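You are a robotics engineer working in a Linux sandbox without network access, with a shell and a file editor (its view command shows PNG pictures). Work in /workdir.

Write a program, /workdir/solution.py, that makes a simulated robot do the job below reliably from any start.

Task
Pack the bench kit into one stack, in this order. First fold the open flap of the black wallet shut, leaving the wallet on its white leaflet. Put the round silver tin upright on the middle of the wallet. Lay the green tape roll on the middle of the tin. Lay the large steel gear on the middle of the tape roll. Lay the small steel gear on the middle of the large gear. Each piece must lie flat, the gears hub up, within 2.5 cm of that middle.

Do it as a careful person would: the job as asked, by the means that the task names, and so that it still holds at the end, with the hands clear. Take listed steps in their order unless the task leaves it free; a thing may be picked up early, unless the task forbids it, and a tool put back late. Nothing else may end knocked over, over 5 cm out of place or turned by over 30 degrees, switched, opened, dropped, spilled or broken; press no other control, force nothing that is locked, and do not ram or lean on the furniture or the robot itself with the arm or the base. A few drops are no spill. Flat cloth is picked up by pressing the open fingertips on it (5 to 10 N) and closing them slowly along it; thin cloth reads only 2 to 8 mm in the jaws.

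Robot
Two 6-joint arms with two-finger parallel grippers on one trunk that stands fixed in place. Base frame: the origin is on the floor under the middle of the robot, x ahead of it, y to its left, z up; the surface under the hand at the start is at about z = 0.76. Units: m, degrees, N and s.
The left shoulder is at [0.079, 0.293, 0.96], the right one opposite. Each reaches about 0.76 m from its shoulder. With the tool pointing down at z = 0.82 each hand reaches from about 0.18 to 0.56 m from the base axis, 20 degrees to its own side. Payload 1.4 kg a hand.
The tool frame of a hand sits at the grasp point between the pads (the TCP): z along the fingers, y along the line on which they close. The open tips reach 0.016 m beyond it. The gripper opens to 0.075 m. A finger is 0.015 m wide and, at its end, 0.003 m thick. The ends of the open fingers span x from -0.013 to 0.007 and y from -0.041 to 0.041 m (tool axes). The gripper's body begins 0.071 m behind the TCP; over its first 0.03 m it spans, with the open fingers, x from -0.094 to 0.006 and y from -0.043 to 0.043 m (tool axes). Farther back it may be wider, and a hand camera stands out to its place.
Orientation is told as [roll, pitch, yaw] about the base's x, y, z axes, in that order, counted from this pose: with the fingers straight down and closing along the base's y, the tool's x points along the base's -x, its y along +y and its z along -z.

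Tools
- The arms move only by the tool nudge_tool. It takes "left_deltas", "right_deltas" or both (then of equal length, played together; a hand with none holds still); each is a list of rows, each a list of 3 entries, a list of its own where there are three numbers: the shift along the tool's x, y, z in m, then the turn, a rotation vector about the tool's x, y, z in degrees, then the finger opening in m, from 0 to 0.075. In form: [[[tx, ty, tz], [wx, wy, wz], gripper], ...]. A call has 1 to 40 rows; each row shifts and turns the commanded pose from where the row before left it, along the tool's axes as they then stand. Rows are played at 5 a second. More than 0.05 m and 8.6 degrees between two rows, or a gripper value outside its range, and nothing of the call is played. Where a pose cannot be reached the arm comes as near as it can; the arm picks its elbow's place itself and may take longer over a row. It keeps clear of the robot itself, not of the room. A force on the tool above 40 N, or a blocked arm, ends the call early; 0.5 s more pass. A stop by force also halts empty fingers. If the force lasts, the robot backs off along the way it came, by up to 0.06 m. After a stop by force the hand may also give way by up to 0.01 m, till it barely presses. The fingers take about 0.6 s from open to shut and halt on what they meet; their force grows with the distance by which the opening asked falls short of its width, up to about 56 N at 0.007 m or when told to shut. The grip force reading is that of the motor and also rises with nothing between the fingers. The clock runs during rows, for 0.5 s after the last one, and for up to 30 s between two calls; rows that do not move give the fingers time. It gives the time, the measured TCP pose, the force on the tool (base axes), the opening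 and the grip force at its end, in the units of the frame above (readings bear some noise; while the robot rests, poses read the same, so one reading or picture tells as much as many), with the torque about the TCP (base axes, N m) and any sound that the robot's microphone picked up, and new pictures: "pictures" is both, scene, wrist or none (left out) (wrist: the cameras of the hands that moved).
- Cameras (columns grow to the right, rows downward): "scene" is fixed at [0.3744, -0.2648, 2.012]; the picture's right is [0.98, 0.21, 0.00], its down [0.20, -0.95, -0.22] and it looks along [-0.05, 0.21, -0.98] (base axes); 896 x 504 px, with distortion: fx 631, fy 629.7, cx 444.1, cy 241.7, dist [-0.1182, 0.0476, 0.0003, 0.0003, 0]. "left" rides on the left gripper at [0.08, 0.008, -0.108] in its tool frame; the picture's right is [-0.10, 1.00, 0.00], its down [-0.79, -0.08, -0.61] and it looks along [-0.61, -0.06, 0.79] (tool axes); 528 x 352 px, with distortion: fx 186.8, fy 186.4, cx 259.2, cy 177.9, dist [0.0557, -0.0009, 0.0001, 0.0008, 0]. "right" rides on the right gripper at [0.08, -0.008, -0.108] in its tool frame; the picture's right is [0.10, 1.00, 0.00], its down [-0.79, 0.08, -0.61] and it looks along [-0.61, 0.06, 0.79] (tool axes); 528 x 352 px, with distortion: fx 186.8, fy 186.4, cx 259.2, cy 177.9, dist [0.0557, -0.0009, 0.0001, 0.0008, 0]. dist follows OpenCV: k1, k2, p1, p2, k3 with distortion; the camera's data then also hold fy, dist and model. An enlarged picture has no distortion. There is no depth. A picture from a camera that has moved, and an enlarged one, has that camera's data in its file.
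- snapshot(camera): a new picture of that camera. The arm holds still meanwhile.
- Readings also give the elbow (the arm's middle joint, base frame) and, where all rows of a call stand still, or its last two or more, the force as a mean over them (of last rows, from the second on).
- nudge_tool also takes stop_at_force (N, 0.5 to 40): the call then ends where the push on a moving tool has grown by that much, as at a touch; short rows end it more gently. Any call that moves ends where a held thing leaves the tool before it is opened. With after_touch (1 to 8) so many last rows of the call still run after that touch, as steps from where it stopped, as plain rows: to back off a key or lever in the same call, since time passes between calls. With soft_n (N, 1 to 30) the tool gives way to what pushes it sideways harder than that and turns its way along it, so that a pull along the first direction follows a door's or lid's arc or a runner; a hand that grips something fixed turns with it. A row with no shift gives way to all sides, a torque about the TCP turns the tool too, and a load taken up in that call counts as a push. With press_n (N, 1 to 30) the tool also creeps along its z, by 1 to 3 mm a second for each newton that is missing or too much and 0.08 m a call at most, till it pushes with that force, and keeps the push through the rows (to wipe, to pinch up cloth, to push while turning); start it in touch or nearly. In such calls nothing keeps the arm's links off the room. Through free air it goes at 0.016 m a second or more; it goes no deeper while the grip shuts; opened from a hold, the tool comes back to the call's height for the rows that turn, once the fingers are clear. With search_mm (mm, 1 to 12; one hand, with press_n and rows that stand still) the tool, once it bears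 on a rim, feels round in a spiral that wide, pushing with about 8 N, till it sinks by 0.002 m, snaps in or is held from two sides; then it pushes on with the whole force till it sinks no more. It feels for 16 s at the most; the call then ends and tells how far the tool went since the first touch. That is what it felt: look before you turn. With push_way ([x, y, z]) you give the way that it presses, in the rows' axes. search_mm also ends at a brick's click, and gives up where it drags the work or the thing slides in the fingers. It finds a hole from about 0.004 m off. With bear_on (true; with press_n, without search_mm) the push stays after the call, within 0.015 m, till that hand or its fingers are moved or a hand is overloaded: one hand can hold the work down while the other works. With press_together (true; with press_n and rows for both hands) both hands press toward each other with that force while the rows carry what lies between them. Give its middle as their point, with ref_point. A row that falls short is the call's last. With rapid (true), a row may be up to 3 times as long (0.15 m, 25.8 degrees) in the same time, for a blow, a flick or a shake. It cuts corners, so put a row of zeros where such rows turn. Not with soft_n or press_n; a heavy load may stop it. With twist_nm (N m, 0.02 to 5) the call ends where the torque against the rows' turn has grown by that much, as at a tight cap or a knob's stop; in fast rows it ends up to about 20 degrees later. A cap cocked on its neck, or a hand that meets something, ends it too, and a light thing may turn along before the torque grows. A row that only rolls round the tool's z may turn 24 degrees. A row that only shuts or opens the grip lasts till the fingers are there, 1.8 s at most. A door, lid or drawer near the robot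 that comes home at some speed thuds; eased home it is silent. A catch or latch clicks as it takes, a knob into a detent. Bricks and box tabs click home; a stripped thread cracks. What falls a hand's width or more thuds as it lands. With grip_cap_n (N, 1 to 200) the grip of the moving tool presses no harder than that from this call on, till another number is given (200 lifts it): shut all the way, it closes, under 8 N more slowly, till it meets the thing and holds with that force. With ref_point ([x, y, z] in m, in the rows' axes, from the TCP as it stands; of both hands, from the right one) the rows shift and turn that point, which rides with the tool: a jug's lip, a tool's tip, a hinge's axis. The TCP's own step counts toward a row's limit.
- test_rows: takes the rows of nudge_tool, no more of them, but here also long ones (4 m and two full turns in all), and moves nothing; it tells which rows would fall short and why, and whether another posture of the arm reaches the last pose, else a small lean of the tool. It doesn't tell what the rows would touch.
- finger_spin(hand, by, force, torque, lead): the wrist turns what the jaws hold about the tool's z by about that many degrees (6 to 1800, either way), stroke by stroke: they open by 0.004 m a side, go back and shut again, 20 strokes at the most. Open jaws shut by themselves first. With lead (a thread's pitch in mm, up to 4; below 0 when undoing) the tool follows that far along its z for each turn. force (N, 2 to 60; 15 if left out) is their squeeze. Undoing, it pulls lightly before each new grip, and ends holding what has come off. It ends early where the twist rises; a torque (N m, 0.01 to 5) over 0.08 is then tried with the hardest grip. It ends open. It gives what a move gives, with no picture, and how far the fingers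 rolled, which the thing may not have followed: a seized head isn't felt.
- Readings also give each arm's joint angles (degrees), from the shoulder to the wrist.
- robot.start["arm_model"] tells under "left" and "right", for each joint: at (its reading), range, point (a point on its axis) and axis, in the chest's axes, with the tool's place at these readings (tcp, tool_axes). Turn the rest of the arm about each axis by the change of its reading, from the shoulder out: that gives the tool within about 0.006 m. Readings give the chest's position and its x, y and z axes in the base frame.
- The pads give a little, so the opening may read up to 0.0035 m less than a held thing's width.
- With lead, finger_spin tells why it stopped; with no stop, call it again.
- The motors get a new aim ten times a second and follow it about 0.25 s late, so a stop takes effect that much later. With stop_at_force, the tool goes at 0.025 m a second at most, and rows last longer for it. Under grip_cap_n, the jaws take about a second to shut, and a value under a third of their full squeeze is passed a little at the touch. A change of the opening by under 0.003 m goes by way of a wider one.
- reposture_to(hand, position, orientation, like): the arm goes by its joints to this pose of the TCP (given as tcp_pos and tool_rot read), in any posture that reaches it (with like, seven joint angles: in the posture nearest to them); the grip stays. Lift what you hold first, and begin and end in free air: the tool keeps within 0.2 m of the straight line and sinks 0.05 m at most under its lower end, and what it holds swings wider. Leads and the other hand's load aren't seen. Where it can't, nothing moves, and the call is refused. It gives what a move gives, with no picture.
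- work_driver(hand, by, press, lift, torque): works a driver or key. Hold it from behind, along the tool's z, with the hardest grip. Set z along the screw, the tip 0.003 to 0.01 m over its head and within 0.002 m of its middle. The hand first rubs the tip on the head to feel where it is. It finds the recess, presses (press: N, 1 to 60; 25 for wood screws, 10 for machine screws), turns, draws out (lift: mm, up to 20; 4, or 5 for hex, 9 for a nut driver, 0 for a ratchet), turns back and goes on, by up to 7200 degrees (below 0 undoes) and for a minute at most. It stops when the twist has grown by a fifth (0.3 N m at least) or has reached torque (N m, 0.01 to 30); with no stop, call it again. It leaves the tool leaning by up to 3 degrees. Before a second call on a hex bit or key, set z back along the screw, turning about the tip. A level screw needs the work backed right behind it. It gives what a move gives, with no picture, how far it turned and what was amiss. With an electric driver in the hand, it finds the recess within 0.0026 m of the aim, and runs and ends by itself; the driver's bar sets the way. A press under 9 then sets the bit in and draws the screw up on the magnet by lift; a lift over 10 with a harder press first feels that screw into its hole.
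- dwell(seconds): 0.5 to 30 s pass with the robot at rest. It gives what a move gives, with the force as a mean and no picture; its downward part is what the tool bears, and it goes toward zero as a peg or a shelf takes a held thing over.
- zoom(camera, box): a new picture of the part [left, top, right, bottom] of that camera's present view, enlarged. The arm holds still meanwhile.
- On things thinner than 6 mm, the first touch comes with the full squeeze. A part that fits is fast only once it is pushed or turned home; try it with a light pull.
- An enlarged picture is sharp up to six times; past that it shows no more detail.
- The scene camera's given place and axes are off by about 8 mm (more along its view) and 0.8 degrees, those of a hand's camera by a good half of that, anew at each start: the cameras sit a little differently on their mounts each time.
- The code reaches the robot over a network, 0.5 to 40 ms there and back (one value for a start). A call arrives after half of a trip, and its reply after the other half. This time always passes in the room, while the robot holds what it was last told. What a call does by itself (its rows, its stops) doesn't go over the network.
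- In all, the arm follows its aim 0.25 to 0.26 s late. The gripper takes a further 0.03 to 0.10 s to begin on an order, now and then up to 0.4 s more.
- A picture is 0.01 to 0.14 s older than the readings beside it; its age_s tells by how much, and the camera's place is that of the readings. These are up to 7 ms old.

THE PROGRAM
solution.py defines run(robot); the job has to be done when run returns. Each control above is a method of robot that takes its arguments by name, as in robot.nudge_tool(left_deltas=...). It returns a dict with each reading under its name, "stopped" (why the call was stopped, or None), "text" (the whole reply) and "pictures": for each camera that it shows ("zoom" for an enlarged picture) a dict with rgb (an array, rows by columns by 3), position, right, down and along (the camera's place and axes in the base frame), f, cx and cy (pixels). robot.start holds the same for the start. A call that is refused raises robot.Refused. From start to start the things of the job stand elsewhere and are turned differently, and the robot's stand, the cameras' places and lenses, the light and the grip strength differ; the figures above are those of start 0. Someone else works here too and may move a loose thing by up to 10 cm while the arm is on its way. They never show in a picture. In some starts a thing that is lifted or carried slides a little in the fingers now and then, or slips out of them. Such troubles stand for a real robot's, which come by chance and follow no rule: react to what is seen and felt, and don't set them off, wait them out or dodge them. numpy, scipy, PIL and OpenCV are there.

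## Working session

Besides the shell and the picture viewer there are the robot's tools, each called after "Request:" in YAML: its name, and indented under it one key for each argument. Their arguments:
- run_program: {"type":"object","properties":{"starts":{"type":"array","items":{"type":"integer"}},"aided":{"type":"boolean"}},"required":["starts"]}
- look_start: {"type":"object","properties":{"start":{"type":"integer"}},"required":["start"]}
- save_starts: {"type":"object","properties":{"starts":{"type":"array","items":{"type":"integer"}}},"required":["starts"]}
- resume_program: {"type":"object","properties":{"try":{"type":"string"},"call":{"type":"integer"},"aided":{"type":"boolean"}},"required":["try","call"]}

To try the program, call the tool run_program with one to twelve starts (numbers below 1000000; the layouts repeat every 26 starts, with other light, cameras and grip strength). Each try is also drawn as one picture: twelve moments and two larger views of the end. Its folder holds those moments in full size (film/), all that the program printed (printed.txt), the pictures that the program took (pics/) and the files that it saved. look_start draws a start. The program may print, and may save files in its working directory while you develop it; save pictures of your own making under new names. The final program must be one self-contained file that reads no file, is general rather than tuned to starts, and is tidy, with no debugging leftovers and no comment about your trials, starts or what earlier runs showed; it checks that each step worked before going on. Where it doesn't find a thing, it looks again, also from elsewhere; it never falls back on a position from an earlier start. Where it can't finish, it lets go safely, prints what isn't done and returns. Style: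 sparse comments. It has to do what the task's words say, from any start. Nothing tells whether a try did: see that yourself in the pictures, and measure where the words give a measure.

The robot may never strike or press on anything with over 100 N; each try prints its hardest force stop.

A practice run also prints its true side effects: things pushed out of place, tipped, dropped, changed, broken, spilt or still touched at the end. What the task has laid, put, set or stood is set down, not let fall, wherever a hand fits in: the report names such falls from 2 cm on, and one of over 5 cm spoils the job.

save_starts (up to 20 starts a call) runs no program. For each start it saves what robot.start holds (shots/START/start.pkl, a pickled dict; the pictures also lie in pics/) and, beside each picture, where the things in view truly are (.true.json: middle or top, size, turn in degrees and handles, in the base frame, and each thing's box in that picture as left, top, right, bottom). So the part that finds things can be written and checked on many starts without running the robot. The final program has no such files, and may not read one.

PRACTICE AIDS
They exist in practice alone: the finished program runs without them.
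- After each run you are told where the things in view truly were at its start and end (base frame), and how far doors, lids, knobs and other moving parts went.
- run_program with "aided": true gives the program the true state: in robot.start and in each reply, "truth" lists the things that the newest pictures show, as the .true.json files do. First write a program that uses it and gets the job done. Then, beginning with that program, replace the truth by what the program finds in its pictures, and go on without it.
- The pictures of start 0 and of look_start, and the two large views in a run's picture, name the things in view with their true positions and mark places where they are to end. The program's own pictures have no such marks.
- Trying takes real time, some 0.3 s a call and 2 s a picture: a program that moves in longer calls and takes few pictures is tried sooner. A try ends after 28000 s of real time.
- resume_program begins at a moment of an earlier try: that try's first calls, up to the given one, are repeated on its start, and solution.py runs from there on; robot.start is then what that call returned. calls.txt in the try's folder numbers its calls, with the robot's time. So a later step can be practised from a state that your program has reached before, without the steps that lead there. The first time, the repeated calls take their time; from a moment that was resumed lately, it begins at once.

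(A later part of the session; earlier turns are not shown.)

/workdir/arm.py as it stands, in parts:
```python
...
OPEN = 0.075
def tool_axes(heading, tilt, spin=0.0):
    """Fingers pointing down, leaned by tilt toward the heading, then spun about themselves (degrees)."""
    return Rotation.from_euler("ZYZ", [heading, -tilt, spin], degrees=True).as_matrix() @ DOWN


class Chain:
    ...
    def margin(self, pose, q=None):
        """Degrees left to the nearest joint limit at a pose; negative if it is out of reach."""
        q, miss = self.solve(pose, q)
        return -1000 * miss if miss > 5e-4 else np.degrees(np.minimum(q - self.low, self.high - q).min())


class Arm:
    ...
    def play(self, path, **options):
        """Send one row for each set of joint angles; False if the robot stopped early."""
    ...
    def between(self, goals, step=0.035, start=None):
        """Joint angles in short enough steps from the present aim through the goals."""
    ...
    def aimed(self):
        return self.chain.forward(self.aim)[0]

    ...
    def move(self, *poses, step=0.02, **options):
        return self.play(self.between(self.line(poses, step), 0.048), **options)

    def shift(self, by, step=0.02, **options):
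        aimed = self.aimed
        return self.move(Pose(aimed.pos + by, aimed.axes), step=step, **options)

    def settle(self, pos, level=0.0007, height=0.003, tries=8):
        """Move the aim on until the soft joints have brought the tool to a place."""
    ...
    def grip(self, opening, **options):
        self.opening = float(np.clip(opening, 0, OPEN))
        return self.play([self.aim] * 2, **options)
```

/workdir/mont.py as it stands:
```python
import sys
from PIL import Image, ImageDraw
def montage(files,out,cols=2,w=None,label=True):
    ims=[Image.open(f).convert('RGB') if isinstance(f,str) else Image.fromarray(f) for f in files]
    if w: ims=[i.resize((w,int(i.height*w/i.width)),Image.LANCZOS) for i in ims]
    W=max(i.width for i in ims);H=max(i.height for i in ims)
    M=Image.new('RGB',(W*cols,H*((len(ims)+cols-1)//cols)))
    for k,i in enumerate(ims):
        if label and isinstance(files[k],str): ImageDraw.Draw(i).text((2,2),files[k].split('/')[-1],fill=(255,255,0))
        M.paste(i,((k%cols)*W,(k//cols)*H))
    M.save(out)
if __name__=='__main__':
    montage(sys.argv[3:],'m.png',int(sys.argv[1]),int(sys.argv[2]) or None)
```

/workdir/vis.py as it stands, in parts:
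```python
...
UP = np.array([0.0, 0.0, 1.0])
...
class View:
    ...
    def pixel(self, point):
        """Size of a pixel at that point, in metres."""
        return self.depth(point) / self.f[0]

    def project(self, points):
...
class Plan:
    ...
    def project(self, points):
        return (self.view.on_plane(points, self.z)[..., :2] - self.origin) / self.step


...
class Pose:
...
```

Request:
run_program:
  starts: [0]
  aided: true

```text
start 0: the program ran to its end; ended at 99 s after 102 calls; force stops 0; side effects: none; picture: runs/009_start0/film.png
truly, at the start (base frame, m): wallet flap middle [0.555, 0.08, 0.791], turned to 149.8 degrees (shut 0.0, open 175.0); grease tin middle [0.43, 0.15, 0.773], turned -90.0 degrees; wallet middle [0.545, -0.023, 0.767], turned 85.0 degrees; insulating tape middle [0.321, -0.056, 0.769], turned 116.0 degrees; grease tin lid middle [0.43, 0.15, 0.784], turned -90.0 degrees; large spur gear middle [0.478, -0.168, 0.768], turned -59.0 degrees; small spur gear middle [0.28, 0.112, 0.768], turned -52.0 degrees; tester power key middle [0.564, -0.25, 0.814], slid to -0.0 (shut 0.0, open 0.002); tester run key middle [0.564, -0.281, 0.814], slid to -0.0 (shut 0.0, open 0.002); motor lead middle [0.567, 0.206, 0.766]; five-way motor plug middle [0.562, 0.234, 0.764], turned -13.0 degrees; tester speed dial middle [0.595, -0.26, 0.821], turned to 0.0 degrees (shut 0.0, open 120.0); pinion middle [0.593, 0.171, 0.79], turned to -0.0 degrees (shut 0.0, open 360.0); tester ohm key middle [0.564, -0.312, 0.814], slid to -0.0 (shut 0.0, open 0.002); parts leaflet middle [0.529, -0.025, 0.762], its own corners [[0.593, -0.113, 0.76], [0.596, -0.102, 0.761], [0.443, -0.077, 0.763], [0.439, -0.087, 0.76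]], 52% lying open; hollow-ended pulley middle [0.588, 0.249, 0.79], turned to 0.0 degrees (shut 0.0, open 360.0)
truly, at the end (base frame, m): wallet flap middle [0.555, 0.08, 0.791], turned to 149.8 degrees (shut 0.0, open 175.0); grease tin middle [0.43, 0.15, 0.773], turned -90.0 degrees; wallet middle [0.545, -0.023, 0.767], turned 85.0 degrees; insulating tape middle [0.321, -0.056, 0.769], turned 116.0 degrees; grease tin lid middle [0.43, 0.15, 0.784], turned -90.0 degrees; large spur gear middle [0.478, -0.168, 0.768], turned -59.0 degrees; small spur gear middle [0.28, 0.112, 0.768], turned -52.0 degrees; parts leaflet middle [0.529, -0.025, 0.762], its own corners [[0.593, -0.113, 0.76], [0.596, -0.102, 0.761], [0.443, -0.077, 0.763], [0.439, -0.087, 0.76]], 52% lying open; pinion middle [0.593, 0.171, 0.79], turned to -0.0 degrees (shut 0.0, open 360.0); brass-pinion round stepper motor middle [0.592, 0.173, 0.771], turned -146.0 degrees; motor lead middle [0.567, 0.206, 0.766]; five-way motor plug middle [0.562, 0.234, 0.764], turned -13.0 degrees; end-stop block middle [0.654, 0.104, 0.773], turned -90.0 degrees; black-faced round stepper motor middle [0.641, 0.162, 0.768], turned -160.0 degrees; end-stop lead middle [0.647, 0.163, 0.782]; hollow-ended pulley middle [0.588, 0.249, 0.79], turned to 0.0 degrees (shut 0.0, open 360.0)
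truly, parts that move: wallet flap turns from 0 (shut) to 175 (open) degrees: 149.8 at the start, 149.8 to 149.8 on the way, 149.8 at the end; tester power key slides from 0 (shut) to 2 (open) mm: -0 at the start, -0 to -0 on the way, -0 at the end; tester run key slides from 0 (shut) to 2 (open) mm: -0 at the start, -0 to -0 on the way, -0 at the end; tester speed dial turns from 0 (shut) to 120 (open) degrees: 0 at the start, 0 to 0 on the way, 0 at the end; pinion turns from 0 (shut) to 360 (open) degrees: -0 at the start, -0 to -0 on the way, -0 at the end; tester ohm key slides from 0 (shut) to 2 (open) mm: -0 at the start, -0 to -0 on the way, -0 at the end; hollow-ended pulley turns from 0 (shut) to 360 (open) degrees: 0 at the start, 0 to 0 on the way, 0 at the end
```

```bash
cd /workdir && cat $(ls -d runs/*|tail -1)/log.txt
```

```text
arrive [0.8 2.1 3.6]
    [0.7 0.3 0.1] lag [1.3 1.9 3. ]
    [ 0.2 -0.2 -0.3] lag [1.3 1.6 2.6]
arrive [ 3.  -1.5  4.7]
    [ 0.3 -0.6  0.8] lag [ 2.6 -1.7  4.6]
arrive [ 2.8 -2.   5.2]
    [0.7 0.  0.5] lag [ 2.8 -1.5  4.7]
    [0.7 0.2 0.4] lag [ 3.3 -1.3  4.6]
    [0.2 0.1 0.3] lag [ 3.4 -1.3  4.5]
 down [-0.8  0.3 23.7] lag [ 2.5 -1.   5.4] F [0.1 0.2 1.5] None
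 down [-0.2  0.2 21.6] lag [ 2.7 -1.   5.8] F [-0.2  0.5  1.4] None
 down [-0.1 -0.2 19.5] lag [ 2.7 -1.3  6.2] F [ 0.7 -0.7  1.7] None
 down [ 0.2 -0.3 18.3] lag [ 2.9 -1.5  7.5] F [ 1.3 -0.8  3.8] None
 down [ 0.3 -0.1 18.2] lag [ 3.1 -1.4  9.9] F [0.1 0.7 4.1] None
 down [ 0.3 -0.1 18. ] lag [ 3.3 -1.5 12.2] F [-1.7  2.7  5.7] None
 down [ 0.3 -0.2 17.9] lag [ 3.4 -1.6 14.5] F [-1.   0.6  7.1] None
 down [ 0.1 -0.2 17.8] lag [ 3.4 -1.7 16.9] F [-0.4  1.1  8.1] None
 down [ 0.3 -0.2 17.6] lag [ 3.6 -1.8 19.2] F [-1.1  0.7  9.7] None
 down [ 0.6  0.2 17.4] lag [ 4.1 -1.5 21.5] F [-0.5 -1.1 11.5] None
 down [ 0.1 -0.2 17.1] lag [ 3.9 -1.8 23.7] F [-2.4  1.7 11.8] None
 down [-0.1 -0.1 16.9] lag [ 3.7 -1.8 26. ] F [-1.4  0.8 14.1] None
 down [ 0.1  0.1 16.8] lag [ 3.9 -1.7 28.4] F [-1.8  1.6 14.3] None
 down [ 0.3  0.4 16.8] lag [ 4.1 -1.3 30.9] F [-0.7 -0.4 16. ] None
 down [ 0.7  0.9 16.4] lag [ 4.7 -0.6 33. ] F [-3.9  3.1 16.1] None
 down [ 0.5  0.7 16.2] lag [ 4.8 -0.4 35.3] F [-3.2  1.1 18.1] None
 up [ 0.4  0.5 16.4] lag [ 4.7 -0.6 30.5] F [-1.9  1.1 15. ] None
 up [ 0.5  0.7 16.6] lag [ 4.8 -0.4 25.7] F [-1.3  1.2 13.4] None
 up [ 0.3  0.4 16.9] lag [ 4.7 -0.7 21. ] F [-1.5 -0.4 10.3] None
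 up [ 0.2  0.2 17.2] lag [ 4.6 -0.9 16.3] F [ 1.1 -1.8  8.1] None
 up [ 0.3  0.2 17.4] lag [ 4.7 -0.9 11.5] F [-1.1 -0.1  5. ] None
 up [ 0.5  0.2 17.9] lag [ 4.9 -0.9  7. ] F [ 1.1 -2.4  1.9] None
 up [ 0.4  0.1 18. ] lag [ 4.8 -1.   2.1] F [ 1.9 -2.2  0.2] None
 up [-1.5  0.6 18.2] lag [ 2.9 -0.5 -2.7] F [ 1.2 -1.8 -1.4] None
arrive [0.2 0.1 0.2]
arrive [ 1.3 -1.3  8. ]
    [0.5 0.1 1.5] lag [ 1.5 -0.9  7.9]
arrive [ 1.3 -1.   6.9]
    [ 0.5 -0.7  2.2] lag [ 1.5 -1.5  7.7]
    [0.1 0.2 1.3] lag [ 1.5 -1.1  6.8]
 down [-0.2 -0.3 24. ] lag [ 1.2 -1.5  7. ] F [0.2 1.2 1.8] None
 down [-0.1 -0.7 22. ] lag [ 1.2 -2.   7.5] F [-1.2  0.2  2.1] None
 down [ 0.6 -0.6 19.9] lag [ 1.9 -2.3  7.9] F [ 0.6 -0.6  1.1] None
 down [ 0.7 -0.6 18.3] lag [ 2.3 -2.6  8.8] F [-0.9  0.   2.9] None
 down [ 0.8 -0.3 18.2] lag [ 2.7 -2.6 11.2] F [ 0.2 -1.3  4.2] None
 down [ 0.9 -0.2 18. ] lag [ 3.2 -2.6 13.5] F [-1.1 -0.3  6. ] None
 down [ 0.7 -0.5 17.9] lag [ 3.5 -3.  15.9] F [-1.1 -0.2  7.1] None
 down [ 0.8 -0.3 17.8] lag [ 3.9 -3.1 18.3] F [-1.7 -0.3  7.7] None
 down [ 0.7 -0.3 17.6] lag [ 4.2 -3.2 20.6] F [ 0.4 -0.9 10.1] None
 down [ 0.7 -0.3 17.3] lag [ 4.6 -3.4 22.8] F [-1.2 -0.7 11.5] None
 down [ 0.7 -0.2 17.2] lag [ 4.9 -3.4 25.2] F [-1.6 -0.2 12.4] None
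 down [ 0.6  0.  17.2] lag [ 5.2 -3.3 27.7] F [-2.8 -0.7 15. ] None
 down [ 0.4 -0.2 16.9] lag [ 5.3 -3.5 29.9] F [-2.2  0.1 15.1] None
 down [ 0.4 -0.2 16.8] lag [ 5.5 -3.6 32.3] F [-3.5  1.  16.2] None
 down [ 0.4 -0.1 16.7] lag [ 5.7 -3.7 34.7] F [-4.5  1.1 17.1] None
 down [ 0.5 -0.2 16.2] lag [ 6.  -3.8 36.7] F [-6.2  1.8 18.5] None
 up [ 0.5 -0.2 16.5] lag [ 6.  -3.8 32. ] F [-5.   1.7 16.6] None
 up [ 0.4 -0.3 16.7] lag [ 5.9 -3.9 27.2] F [-2.8  0.3 14. ] None
 up [ 0.5 -0.1 17.2] lag [ 6.  -3.7 22.7] F [-4.   0.  11.1] None
 up [ 0.5 -0.1 17.5] lag [ 6.  -3.7 18. ] F [-0.5 -1.4  7.7] None
 up [ 0.3 -0.1 17.6] lag [ 5.8 -3.7 13.1] F [ 0.8 -3.   5.5] None
 up [ 0.3 -0.2 18. ] lag [ 5.8 -3.8  8.5] F [ 1.4 -1.5  0.8] None
 up [ 0.5 -0.2 18.3] lag [ 6.  -3.8  3.8] F [ 1.8 -2.2 -0.5] None
 up [-2.6  1.6 18.7] lag [ 2.9 -2.  -0.8] F [ 1.4 -2.1 -1.7] None
arrive [-1.5 -0.3 -3.2]
    [-0.5  1.4 -2.8] lag [-1.6  1.2 -5.4]
    [-0.8  1.2 -2.9] lag [-2.3  2.  -5.5]
    [ 0.2  0.2 -1.8] lag [-1.9  1.9 -4.4]
arrive [ 2.  -0.4  8.3]
    [ 0.4 -0.1  1.6] lag [ 1.9 -0.4  8.2]
arrive [ 1.4 -0.6  6.7]
    [ 1.  -0.2  2.9] lag [ 2.1 -0.7  8.3]
    [ 0.9 -0.2  2.8] lag [ 2.7 -0.8  8.2]
    [0.  0.1 2. ] lag [ 2.5 -0.7  7.4]
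 down [ 0.2 -0.2 25. ] lag [ 2.7 -0.9  7.9] F [ 1.2 -0.1  1.8] None
 down [-0.4  0.3 22.3] lag [ 2.2 -0.5  7.7] F [0.4 0.1 1.2] None
 down [-0.7  0.3 20.1] lag [ 1.7 -0.4  8. ] F [-1.4  0.2  2.4] None
 down [-0.1  0.1 17.6] lag [ 1.9 -0.4  8. ] F [-0.6  0.   2. ] None
 down [-0.1  0.1 17.3] lag [ 1.9 -0.4 10.2] F [-3.   2.2  5. ] None
 down [ 0.  -0.3 17.3] lag [ 1.9 -0.7 12.7] F [-1.7  1.4  6.7] None
 down [ 0.  -0.3 17.1] lag [ 1.9 -0.9 15. ] F [-3.6  2.4  8.4] None
 down [ 0.6  0.5 16.7] lag [ 2.6 -0.2 17.1] F [-3.5  1.5  9.2] None
 down [ 0.8  0.3 16.5] lag [ 3.1 -0.2 19.4] F [-6.   2.9 10.4] None
 down [ 1.2  0.2 16.3] lag [ 3.9 -0.1 21.7] F [-6.   3.5 11.8] None
 down [ 1.7 -0.2 15.8] lag [ 5.  -0.4 23.6] F [-6.6  2.6 14.6] None
 down [ 2.1 -0.6 15.6] lag [ 6.2 -0.9 25.9] F [-7.9  3.4 15.8] None
 down [ 2.1 -0.6 15.3] lag [ 7.3 -1.2 28.1] F [-8.3  3.6 16.3] None
 down [ 2.3 -0.9 15.1] lag [ 8.5 -1.8 30.4] F [-8.6  4.3 16.9] None
 down [ 2.  -1.  14.9] lag [ 9.4 -2.4 32.7] F [-9.3  4.5 17.9] None
 down [ 2.  -0.9 14.6] lag [10.4 -2.8 34.9] F [-10.8   5.4  21.4] None
 up [ 2.1 -0.8 15. ] lag [10.5 -2.7 30.3] F [-8.   1.7 15. ] None
 up [ 2.  -1.  15.3] lag [10.4 -2.9 25.6] F [-6.6  2.1 12.2] None
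 up [ 2.  -1.  15.5] lag [10.4 -2.9 20.8] F [-4.4  1.6  9.1] None
 up [ 2.  -1.  15.8] lag [10.4 -2.9 16.1] F [-2.4 -0.3  5.6] None
 up [ 1.9 -0.8 16.4] lag [10.3 -2.7 11.7] F [ 0.1 -2.1  2.5] None
 up [ 1.5 -0.9 16.7] lag [ 9.9 -2.8  7. ] F [ 1.6 -1.9 -1. ] None
 up [-2.4  0.4 17.3] lag [ 6.  -1.5  2.6] F [ 0.3 -0.5 -1.1] None
 up [-7.9  2.2 17.8] lag [ 0.5  0.3 -1.9] F [ 1.5 -0.7 -1.8] None
```

```bash
cd /workdir
cat > dev.py <<'E'
import sys,pickle
from arm import *
np.set_printoptions(precision=3,suppress=True,linewidth=200)
def things(r): return {t['name']:t for t in r.get('truth',[])}
def zoom_at(robot,camera,view,point,half):
    uv=view.project(np.array(point)); h=half/view.pixel(np.array(point))*np.array([1,view.size[1]/view.size[0]])
    h=np.minimum(h,view.size/2-1); uv=np.clip(uv,h,view.size-h-1)
    return robot.zoom(camera=camera,box=[int(v) for v in (*(uv-h),*(uv+h))])
def heading(a,p): 
    d=np.array(p)-a.chain.points[0]; return np.degrees(np.arctan2(d[1],d[0]))
PARK=np.radians([-70,5,92,62,90,0])
E
cat > solution.py <<'E'
import sys; sys.path.insert(0,'/workdir')
from dev import *
def run(robot):
    sys.stdout=open('log.txt','w')
    a=Arm(robot,'left'); b=Arm(robot,'right')
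    b.play(b.between([PARK]))
    r=robot.snapshot(camera='scene');T=things(r);sv=View(r['pictures']['scene'])
    F=T['wallet flap'];P=np.array(F['pivot']);y=np.radians(T['wallet']['yaw']);u=np.array([np.cos(y),np.sin(y),0]);w=np.cross(UP,u)
    D=[]
    def look(p,tilt,half=.14):
        a.move(Pose(p,tool_axes(heading(a,p),tilt)));r=robot.snapshot(camera='left');z=zoom_at(robot,'left',View(r['pictures']['left']),P+[0,0,.01],half);D.append((r,z))
    look(P+[-.06,.02,.12],25);look(P+[-.08,.03,.07],45);look(P+[-.08,.03,.05],58,.11)
    a.grip(0)
    R=tool_axes(np.degrees(np.arctan2(-w[1],-w[0]))-10,45,-90)
    print(R)
    def at(ang,lat,off,rad=.085):
        t=np.radians(ang);e=-u*np.cos(t)+UP*np.sin(t);n=u*np.sin(t)+UP*np.cos(t)
        return Pose(P+rad*e+off*n+w*lat-R[:,2]*.016,R)
    p0=at(150,.07,.028);print(a.chain.margin(p0),a.chain.margin(at(90,.025,.02)),a.chain.margin(at(0,.025,.02)))
    a.move(Pose(p0.pos+[0,0,.1],R));a.move(p0);a.settle(p0.pos)
    a.move(at(150,.024,.028),step=.01)
    for ang in list(range(140,-1,-10)):
        a.move(at(ang+5,.024,.004+.02*ang/150),at(ang,.024,.004+.02*ang/150),step=.005,pictures='scene');T=things(a.reply)
        print(ang,T['wallet flap']['now'] if 'wallet flap' in T else None,T.get('wallet'),a.force,a.pose.pos-a.aimed.pos)
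        if ang in(130,90,40,0): zoom_at(robot,'scene',sv,P,.25)
    a.shift([0,0,.1],pictures='scene');print(things(a.reply)['wallet flap'])
    a.grip(OPEN)
    P=np.array(things(robot.snapshot(camera='scene'))['wallet']['centre'])
    look(P+[-.04,.02,.12],25,.1);look(P+[-.06,.03,.07],45,.1);look(P+[-.08,.03,.05],58,.1)
    print(things(robot.snapshot(camera='scene'))['wallet flap'])
    pickle.dump(D,open('data.pkl','wb'))
    sys.stdout.close(); sys.stdout=sys.__stdout__
E
```

```text
(no output)
```

Request:
run_program:
  starts: [0]
  aided: true

```text
start 0: the program ran to its end; ended at 48 s after 48 calls; force stops 0; side effects: none; picture: runs/010_start0/film.png
truly, at the start (base frame, m): wallet flap middle [0.555, 0.08, 0.791], turned to 149.8 degrees (shut 0.0, open 175.0); grease tin middle [0.43, 0.15, 0.773], turned -90.0 degrees; wallet middle [0.545, -0.023, 0.767], turned 85.0 degrees; insulating tape middle [0.321, -0.056, 0.769], turned 116.0 degrees; grease tin lid middle [0.43, 0.15, 0.784], turned -90.0 degrees; large spur gear middle [0.478, -0.168, 0.768], turned -59.0 degrees; small spur gear middle [0.28, 0.112, 0.768], turned -52.0 degrees; tester power key middle [0.564, -0.25, 0.814], slid to -0.0 (shut 0.0, open 0.002); tester run key middle [0.564, -0.281, 0.814], slid to -0.0 (shut 0.0, open 0.002); motor lead middle [0.567, 0.206, 0.766]; five-way motor plug middle [0.562, 0.234, 0.764], turned -13.0 degrees; tester speed dial middle [0.595, -0.26, 0.821], turned to 0.0 degrees (shut 0.0, open 120.0); pinion middle [0.593, 0.171, 0.79], turned to -0.0 degrees (shut 0.0, open 360.0); tester ohm key middle [0.564, -0.312, 0.814], slid to -0.0 (shut 0.0, open 0.002); parts leaflet middle [0.529, -0.025, 0.762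], its own corners [[0.593, -0.113, 0.76], [0.596, -0.102, 0.761], [0.443, -0.077, 0.763], [0.439, -0.087, 0.76]], 52% lying open; hollow-ended pulley middle [0.588, 0.249, 0.79], turned to 0.0 degrees (shut 0.0, open 360.0)
truly, at the end (base frame, m): wallet flap middle [0.566, 0.073, 0.796], turned to 145.5 degrees (shut 0.0, open 175.0); wallet middle [0.551, -0.028, 0.766], turned 82.0 degrees; insulating tape middle [0.321, -0.056, 0.769], turned 116.0 degrees; grease tin lid middle [0.43, 0.15, 0.784], turned -90.0 degrees; large spur gear middle [0.478, -0.168, 0.768], turned -59.0 degrees; small spur gear middle [0.28, 0.112, 0.768], turned -52.0 degrees; parts leaflet middle [0.535, -0.027, 0.762], its own corners [[0.593, -0.119, 0.76], [0.598, -0.109, 0.763], [0.446, -0.076, 0.764], [0.441, -0.084, 0.76]], 52% lying open; brass-pinion round stepper motor middle [0.592, 0.173, 0.771], turned -146.0 degrees; end-stop block middle [0.654, 0.104, 0.773], turned -90.0 degrees; motor lead middle [0.567, 0.206, 0.766]; thick guide rod middle [0.677, 0.09, 0.765], turned -91.0 degrees; pinion middle [0.642, 0.159, 0.784], turned to -0.0 degrees (shut 0.0, open 360.0); thin guide rod middle [0.697, 0.039, 0.764], turned -91.0 degrees; black-faced round stepper motor middle [0.641, 0.162, 0.768], turned -160.0 degrees; thick guide rod middle [0.688, 0.083, 0.765], turned -91.0 degrees; end-stop lead middle [0.647, 0.163, 0.782]
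truly, parts that move: wallet flap turns from 0 (shut) to 175 (open) degrees: 149.8 at the start, 143.8 to 149.8 on the way, 145.5 at the end; tester power key slides from 0 (shut) to 2 (open) mm: -0 at the start, -0 to -0 on the way, -0 at the end; tester run key slides from 0 (shut) to 2 (open) mm: -0 at the start, -0 to -0 on the way, -0 at the end; tester speed dial turns from 0 (shut) to 120 (open) degrees: 0 at the start, 0 to 0 on the way, 0 at the end; pinion turns from 0 (shut) to 360 (open) degrees: -0 at the start, -0 to -0 on the way, -0 at the end; tester ohm key slides from 0 (shut) to 2 (open) mm: -0 at the start, -0 to -0 on the way, -0 at the end; hollow-ended pulley turns from 0 (shut) to 360 (open) degrees: 0 at the start, 0 to 0 on the way, 0 at the end; pinion turns from 0 (shut) to 360 (open) degrees: -0 at the start, -0 to -0 on the way, -0 at the end
```

```bash
cd /workdir && d=$(ls -d runs/*|tail -1); cat $d/log.txt; python3 mont.py 3 640 $d/pics/*zoom*.png
```

```text
[[ 0.259  0.683  0.683]
 [ 0.966 -0.183 -0.183]
 [-0.     0.707 -0.707]]
40.5423419003474 44.58273296784438 52.94601525053297
140 148.6 {'name': 'wallet', 'centre': [0.547, -0.022, 0.766], 'size': [0.11, 0.088, 0.009], 'yaw': 82.0, 'tilt': 1, 'foot_top_z': [0.761, 0.772]} [ 1.2  0.3 -2.5] [-0.004  0.004 -0.009]
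130 143.8 {'name': 'wallet', 'centre': [0.549, -0.026, 0.766], 'size': [0.11, 0.088, 0.009], 'yaw': 82.0, 'tilt': 1, 'foot_top_z': [0.76, 0.772]} [ 1.6  0.9 -5. ] [-0.005  0.003 -0.011]
120 145.0 {'name': 'wallet', 'centre': [0.551, -0.028, 0.766], 'size': [0.11, 0.088, 0.009], 'yaw': 81.0, 'tilt': 1, 'foot_top_z': [0.761, 0.772]} [-0.3  1.9 -3.2] [-0.004  0.003 -0.01 ]
110 145.5 {'name': 'wallet', 'centre': [0.551, -0.028, 0.766], 'size': [0.11, 0.088, 0.009], 'yaw': 82.0, 'tilt': 1, 'foot_top_z': [0.761, 0.772]} [ 0.4  1.5 -2.4] [-0.003  0.002 -0.009]
100 145.5 {'name': 'wallet', 'centre': [0.551, -0.028, 0.766], 'size': [0.11, 0.088, 0.009], 'yaw': 82.0, 'tilt': 1, 'foot_top_z': [0.761, 0.772]} [-0.2  0.2 -0.4] [-0.003  0.002 -0.007]
90 145.5 {'name': 'wallet', 'centre': [0.551, -0.028, 0.766], 'size': [0.11, 0.088, 0.009], 'yaw': 82.0, 'tilt': 1, 'foot_top_z': [0.761, 0.772]} [-3.   3.8 -0.2] [-0.     0.001  0.001]
80 145.5 {'name': 'wallet', 'centre': [0.551, -0.028, 0.766], 'size': [0.11, 0.088, 0.009], 'yaw': 82.0, 'tilt': 1, 'foot_top_z': [0.761, 0.772]} [-5.1  5.3  0.3] [-0.     0.001  0.003]
70 145.5 {'name': 'wallet', 'centre': [0.551, -0.028, 0.766], 'size': [0.11, 0.088, 0.009], 'yaw': 82.0, 'tilt': 1, 'foot_top_z': [0.761, 0.772]} [-6.   6.4  0.4] [0.    0.    0.003]
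60 145.5 {'name': 'wallet', 'centre': [0.551, -0.028, 0.766], 'size': [0.11, 0.088, 0.009], 'yaw': 82.0, 'tilt': 1, 'foot_top_z': [0.761, 0.772]} [-3.5  4.3  1.8] [0.    0.    0.003]
50 145.5 {'name': 'wallet', 'centre': [0.551, -0.028, 0.766], 'size': [0.11, 0.088, 0.009], 'yaw': 82.0, 'tilt': 1, 'foot_top_z': [0.761, 0.772]} [-2.6  4.2  0.3] [0.001 0.001 0.004]
40 145.5 {'name': 'wallet', 'centre': [0.551, -0.028, 0.766], 'size': [0.11, 0.088, 0.009], 'yaw': 82.0, 'tilt': 1, 'foot_top_z': [0.761, 0.772]} [-3.1  4.1  0.3] [-0.     0.002  0.004]
30 145.5 {'name': 'wallet', 'centre': [0.551, -0.028, 0.766], 'size': [0.11, 0.088, 0.009], 'yaw': 82.0, 'tilt': 1, 'foot_top_z': [0.761, 0.772]} [-4.3  5.4  1.8] [-0.001  0.002  0.002]
20 145.5 {'name': 'wallet', 'centre': [0.551, -0.028, 0.766], 'size': [0.11, 0.088, 0.009], 'yaw': 82.0, 'tilt': 1, 'foot_top_z': [0.761, 0.772]} [-3.4  3.8  1.5] [-0.001  0.002  0.001]
10 145.5 {'name': 'wallet', 'centre': [0.551, -0.028, 0.766], 'size': [0.11, 0.088, 0.009], 'yaw': 82.0, 'tilt': 1, 'foot_top_z': [0.761, 0.772]} [-3.5  3.8  0.7] [-0.002  0.001  0.002]
0 145.5 {'name': 'wallet', 'centre': [0.551, -0.028, 0.766], 'size': [0.11, 0.088, 0.009], 'yaw': 82.0, 'tilt': 1, 'foot_top_z': [0.761, 0.772]} [-1.7  4.3  2.3] [-0.     0.001  0.004]
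{'name': 'wallet flap', 'centre': [0.566, 0.073, 0.796], 'moves': 'turns', 'axis': [-0.99, 0.15, 0.01], 'pivot': [0.559, 0.026, 0.77], 'now': 145.5, 'shut_open': [0.0, 175.0]}
{'name': 'wallet flap', 'centre': [0.566, 0.073, 0.796], 'moves': 'turns', 'axis': [-0.99, 0.15, 0.01], 'pivot': [0.559, 0.026, 0.77], 'now': 145.5, 'shut_open': [0.0, 175.0]}
```

View /workdir/m.png

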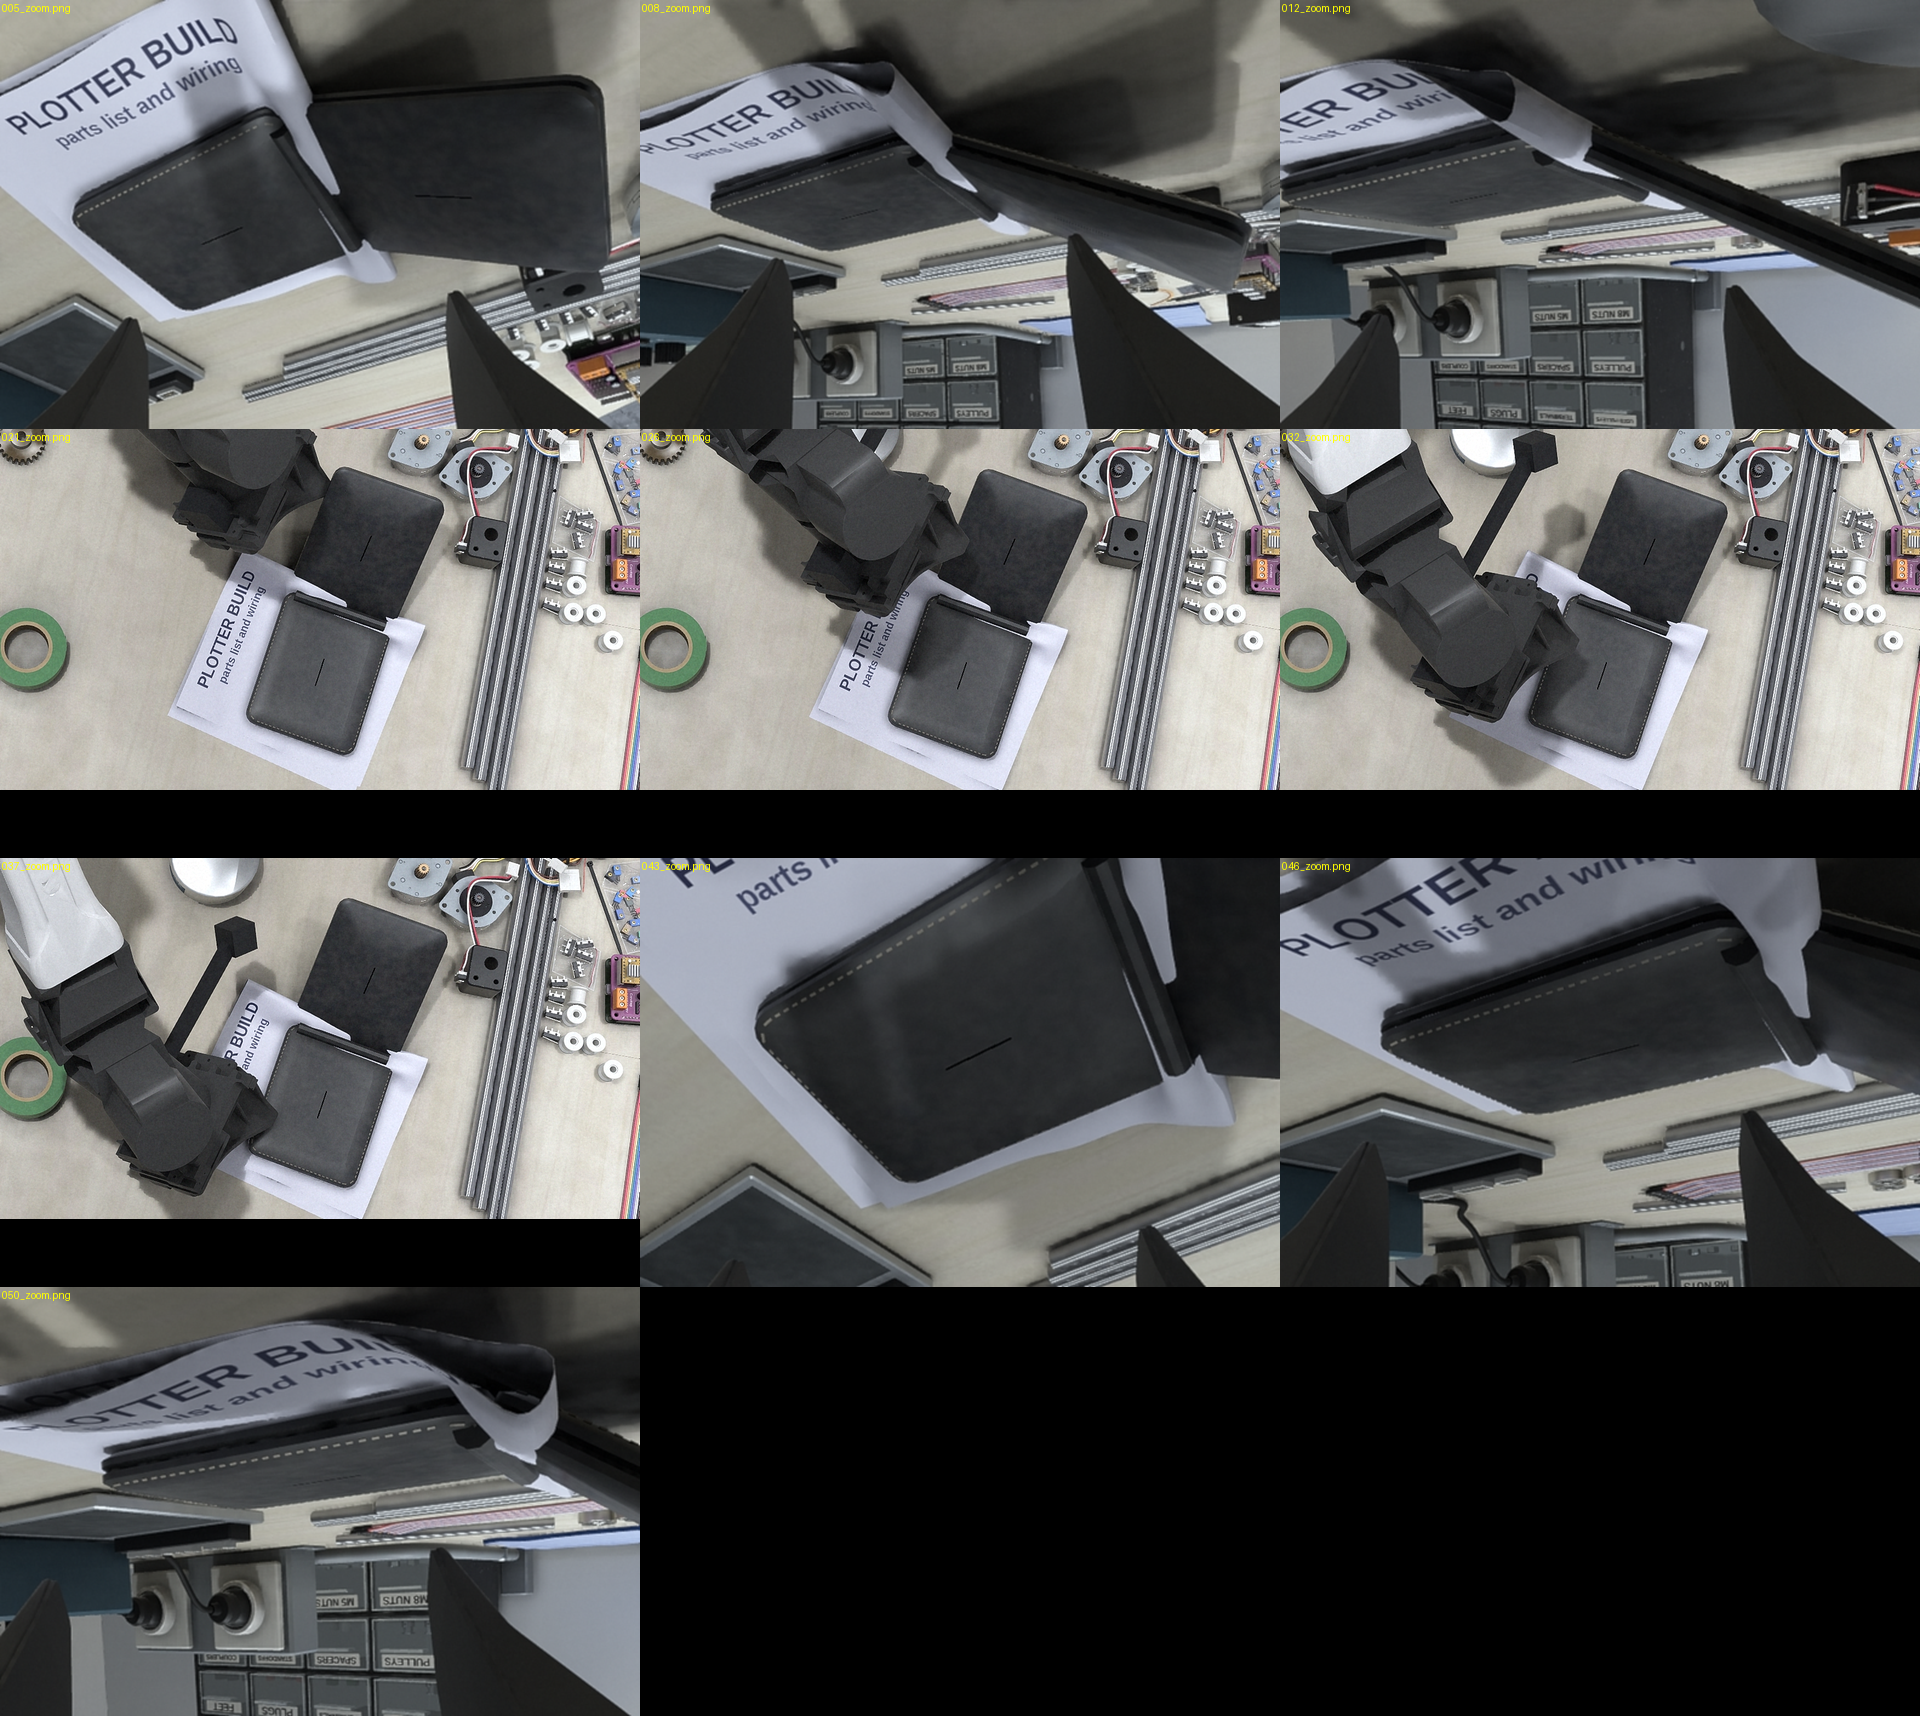

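```bash
cd /workdir
cat > solution.py <<'E'
import sys; sys.path.insert(0,'/workdir')
from dev import *
def run(robot):
    sys.stdout=open('log.txt','w')
    a=Arm(robot,'left'); b=Arm(robot,'right')
    b.play(b.between([PARK]))
    r=robot.snapshot(camera='scene');T=things(r);sv=View(r['pictures']['scene'])
    F=T['wallet flap'];P=np.array(F['pivot']);y=np.radians(T['wallet']['yaw']);u=np.array([np.cos(y),np.sin(y),0]);w=np.cross(UP,u)
    R=tool_axes(np.degrees(np.arctan2(-w[1],-w[0]))-20,68,90)
    print(R)
    tip=np.array([.007,-.0375*np.sign(R[2,1]),.016])
    def at(ang,lat,off,rad=.088):
        t=np.radians(ang);e=-u*np.cos(t)+UP*np.sin(t);n=u*np.sin(t)+UP*np.cos(t)
        return Pose(P+rad*e+off*n+w*lat-R@tip,R)
    p0=at(150,.065,.026);print(a.chain.margin(p0),a.chain.margin(at(90,.025,.02)),a.chain.margin(at(0,.025,.02)))
    a.move(Pose(p0.pos+[0,0,.1],R));a.move(p0);a.settle(p0.pos)
    a.move(at(150,.02,.026),step=.01)
    zoom_at(robot,'scene',sv,P,.25)
    for ang in list(range(140,-1,-10)):
        a.move(at(ang+5,.02,.008),at(ang,.02,.008),step=.005,pictures='scene');T=things(a.reply);W=T.get('wallet',{})
        print(ang,T['wallet flap']['now'] if 'wallet flap' in T else None,W.get('centre'),W.get('yaw'),W.get('tilt'),a.force,a.pose.pos-a.aimed.pos)
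        if ang in(130,90,40,0): zoom_at(robot,'scene',sv,P,.25)
    a.shift([0,0,.1],pictures='scene');print(things(a.reply)['wallet flap'])
    P=np.array(things(robot.snapshot(camera='scene'))['wallet']['centre'])
    D=[]
    def look(p,tilt,half=.14):
        a.move(Pose(p,tool_axes(heading(a,p),tilt)));r=robot.snapshot(camera='left');z=zoom_at(robot,'left',View(r['pictures']['left']),P+[0,0,.01],half);D.append((r,z))
    look(P+[-.04,.02,.12],25,.1);look(P+[-.06,.03,.07],45,.1);look(P+[-.08,.03,.05],58,.1)
    print(things(robot.snapshot(camera='scene'))['wallet flap'])
    pickle.dump(D,open('data.pkl','wb'))
    sys.stdout.close(); sys.stdout=sys.__stdout__
E
```

```text
(no output)
```

Request:
run_program:
  starts: [0]
  aided: true

```text
start 0: the program ran to its end; ended at 41 s after 38 calls; force stops 0; side effects: none; picture: runs/011_start0/film.png
truly, at the start (base frame, m): wallet flap middle [0.555, 0.08, 0.791], turned to 149.8 degrees (shut 0.0, open 175.0); grease tin middle [0.43, 0.15, 0.773], turned -90.0 degrees; wallet middle [0.545, -0.023, 0.767], turned 85.0 degrees; insulating tape middle [0.321, -0.056, 0.769], turned 116.0 degrees; grease tin lid middle [0.43, 0.15, 0.784], turned -90.0 degrees; large spur gear middle [0.478, -0.168, 0.768], turned -59.0 degrees; small spur gear middle [0.28, 0.112, 0.768], turned -52.0 degrees; tester power key middle [0.564, -0.25, 0.814], slid to -0.0 (shut 0.0, open 0.002); tester run key middle [0.564, -0.281, 0.814], slid to -0.0 (shut 0.0, open 0.002); motor lead middle [0.567, 0.206, 0.766]; five-way motor plug middle [0.562, 0.234, 0.764], turned -13.0 degrees; tester speed dial middle [0.595, -0.26, 0.821], turned to 0.0 degrees (shut 0.0, open 120.0); pinion middle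 [0.593, 0.171, 0.79], turned to -0.0 degrees (shut 0.0, open 360.0); tester ohm key middle [0.564, -0.312, 0.814], slid to -0.0 (shut 0.0, open 0.002); parts leaflet middle [0.529, -0.025, 0.762], its own corners [[0.593, -0.113, 0.76], [0.596, -0.102, 0.761], [0.443, -0.077, 0.763], [0.439, -0.087, 0.76]], 52% lying open; hollow-ended pulley middle [0.588, 0.249, 0.79], turned to 0.0 degrees (shut 0.0, open 360.0)
truly, at the end (base frame, m): wallet flap middle [0.562, -0.062, 0.779], turned to 3.3 degrees (shut 0.0, open 175.0); wallet middle [0.562, -0.062, 0.766], turned 100.0 degrees; insulating tape middle [0.321, -0.056, 0.769], turned 116.0 degrees; grease tin lid middle [0.43, 0.15, 0.784], turned -90.0 degrees; large spur gear middle [0.478, -0.168, 0.768], turned -59.0 degrees; small spur gear middle [0.28, 0.112, 0.768], turned -52.0 degrees; parts leaflet middle [0.545, -0.058, 0.764], its own corners [[0.624, -0.118, 0.76], [0.63, -0.123, 0.76], [0.474, -0.136, 0.761], [0.469, -0.127, 0.76]], 45% lying open; end-stop lever middle [0.639, 0.091, 0.777], turned to -0.0 degrees (shut 0.0, open 8.0); end-stop block middle [0.654, 0.104, 0.773], turned -90.0 degrees; thin guide rod middle [0.697, 0.039, 0.764], turned -91.0 degrees; brass-pinion round stepper motor middle [0.592, 0.173, 0.771], turned -146.0 degrees; thick guide rod middle [0.677, 0.09, 0.765], turned -91.0 degrees; tester power key middle [0.564, -0.25, 0.814], slid to -0.0 (shut 0.0, open 0.002); thin guide rod middle [0.706, 0.035, 0.764], turned -91.0 degrees; thick guide rod middle [0.688, 0.083, 0.765], turned -91.0 degrees; black-faced round stepper motor middle [0.641, 0.162, 0.768], turned -160.0 degrees
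truly, parts that move: wallet flap turns from 0 (shut) to 175 (open) degrees: 149.8 at the start, 3.3 to 149.8 on the way, 3.3 at the end; tester power key slides from 0 (shut) to 2 (open) mm: -0 at the start, -0 to -0 on the way, -0 at the end; tester run key slides from 0 (shut) to 2 (open) mm: -0 at the start, -0 to -0 on the way, -0 at the end; tester speed dial turns from 0 (shut) to 120 (open) degrees: 0 at the start, 0 to 0 on the way, 0 at the end; pinion turns from 0 (shut) to 360 (open) degrees: -0 at the start, -0 to -0 on the way, -0 at the end; tester ohm key slides from 0 (shut) to 2 (open) mm: -0 at the start, -0 to -0 on the way, -0 at the end; hollow-ended pulley turns from 0 (shut) to 360 (open) degrees: 0 at the start, 0 to 0 on the way, 0 at the end; pinion turns from 0 (shut) to 360 (open) degrees: -0 at the start, -0 to -0 on the way, -0 at the end
```

```bash
cd /workdir && d=$(ls -d runs/*|tail -1); cat $d/log.txt; python3 mont.py 3 560 $d/pics/*zoom*.png
```

```text
[[-0.423 -0.34   0.84 ]
 [-0.906  0.158 -0.392]
 [-0.    -0.927 -0.375]]
22.285595880604372 29.35092809663193 23.92041958470871
140 139.5 [0.55, -0.011, 0.766] 87.0 1 [ 2.7  0.3 -4.1] [-0.001  0.002 -0.007]
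130 133.6 [0.55, -0.015, 0.766] 88.0 1 [ 0.6  0.3 -3.3] [-0.003  0.002 -0.011]
120 128.4 [0.551, -0.022, 0.766] 90.0 1 [ 0.2 -0.2 -5.2] [-0.003  0.003 -0.012]
110 123.2 [0.553, -0.032, 0.766] 91.0 1 [-0.9  0.3 -3.2] [-0.002  0.004 -0.01 ]
100 120.3 [0.554, -0.042, 0.766] 93.0 1 [ 0.6  1.4 -5.1] [-0.003  0.004 -0.011]
90 117.6 [0.556, -0.053, 0.766] 96.0 1 [ 0.1 -0.5 -1.3] [-0.004  0.004 -0.01 ]
80 108.2 [0.558, -0.057, 0.766] 97.0 1 [ 0.4  1.1 -2. ] [-0.002  0.003 -0.003]
70 99.0 [0.558, -0.058, 0.766] 97.0 1 [-3.3  2.3  1.7] [-0.001  0.002  0.003]
60 92.0 [0.558, -0.06, 0.766] 98.0 1 [-3.5  2.1  2.5] [-0.002  0.004  0.001]
50 83.6 [0.559, -0.061, 0.766] 98.0 1 [-4.7  2.3  2.8] [-0.002  0.004  0.   ]
40 73.2 [0.559, -0.062, 0.766] 98.0 1 [-2.4  2.8  3.8] [-0.001  0.003  0.   ]
30 59.8 [0.56, -0.062, 0.766] 99.0 1 [-2.1  2.6  3.5] [-0.     0.003  0.002]
20 42.4 [0.562, -0.062, 0.766] 100.0 1 [-3.2  2.6  2.7] [-0.001  0.002  0.002]
10 25.1 [0.563, -0.062, 0.766] 100.0 2 [-2.6  3.   3.2] [0.001 0.002 0.005]
0 5.3 [0.562, -0.062, 0.766] 100.0 1 [-3.8  3.7  5.7] [0.    0.001 0.007]
{'name': 'wallet flap', 'centre': [0.562, -0.062, 0.779], 'moves': 'turns', 'axis': [-0.99, -0.17, 0.0], 'pivot': [0.553, -0.009, 0.772], 'now': 3.4, 'shut_open': [0.0, 175.0]}
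{'name': 'wallet flap', 'centre': [0.562, -0.062, 0.779], 'moves': 'turns', 'axis': [-0.99, -0.17, 0.0], 'pivot': [0.553, -0.009, 0.773], 'now': 3.3, 'shut_open': [0.0, 175.0]}
```

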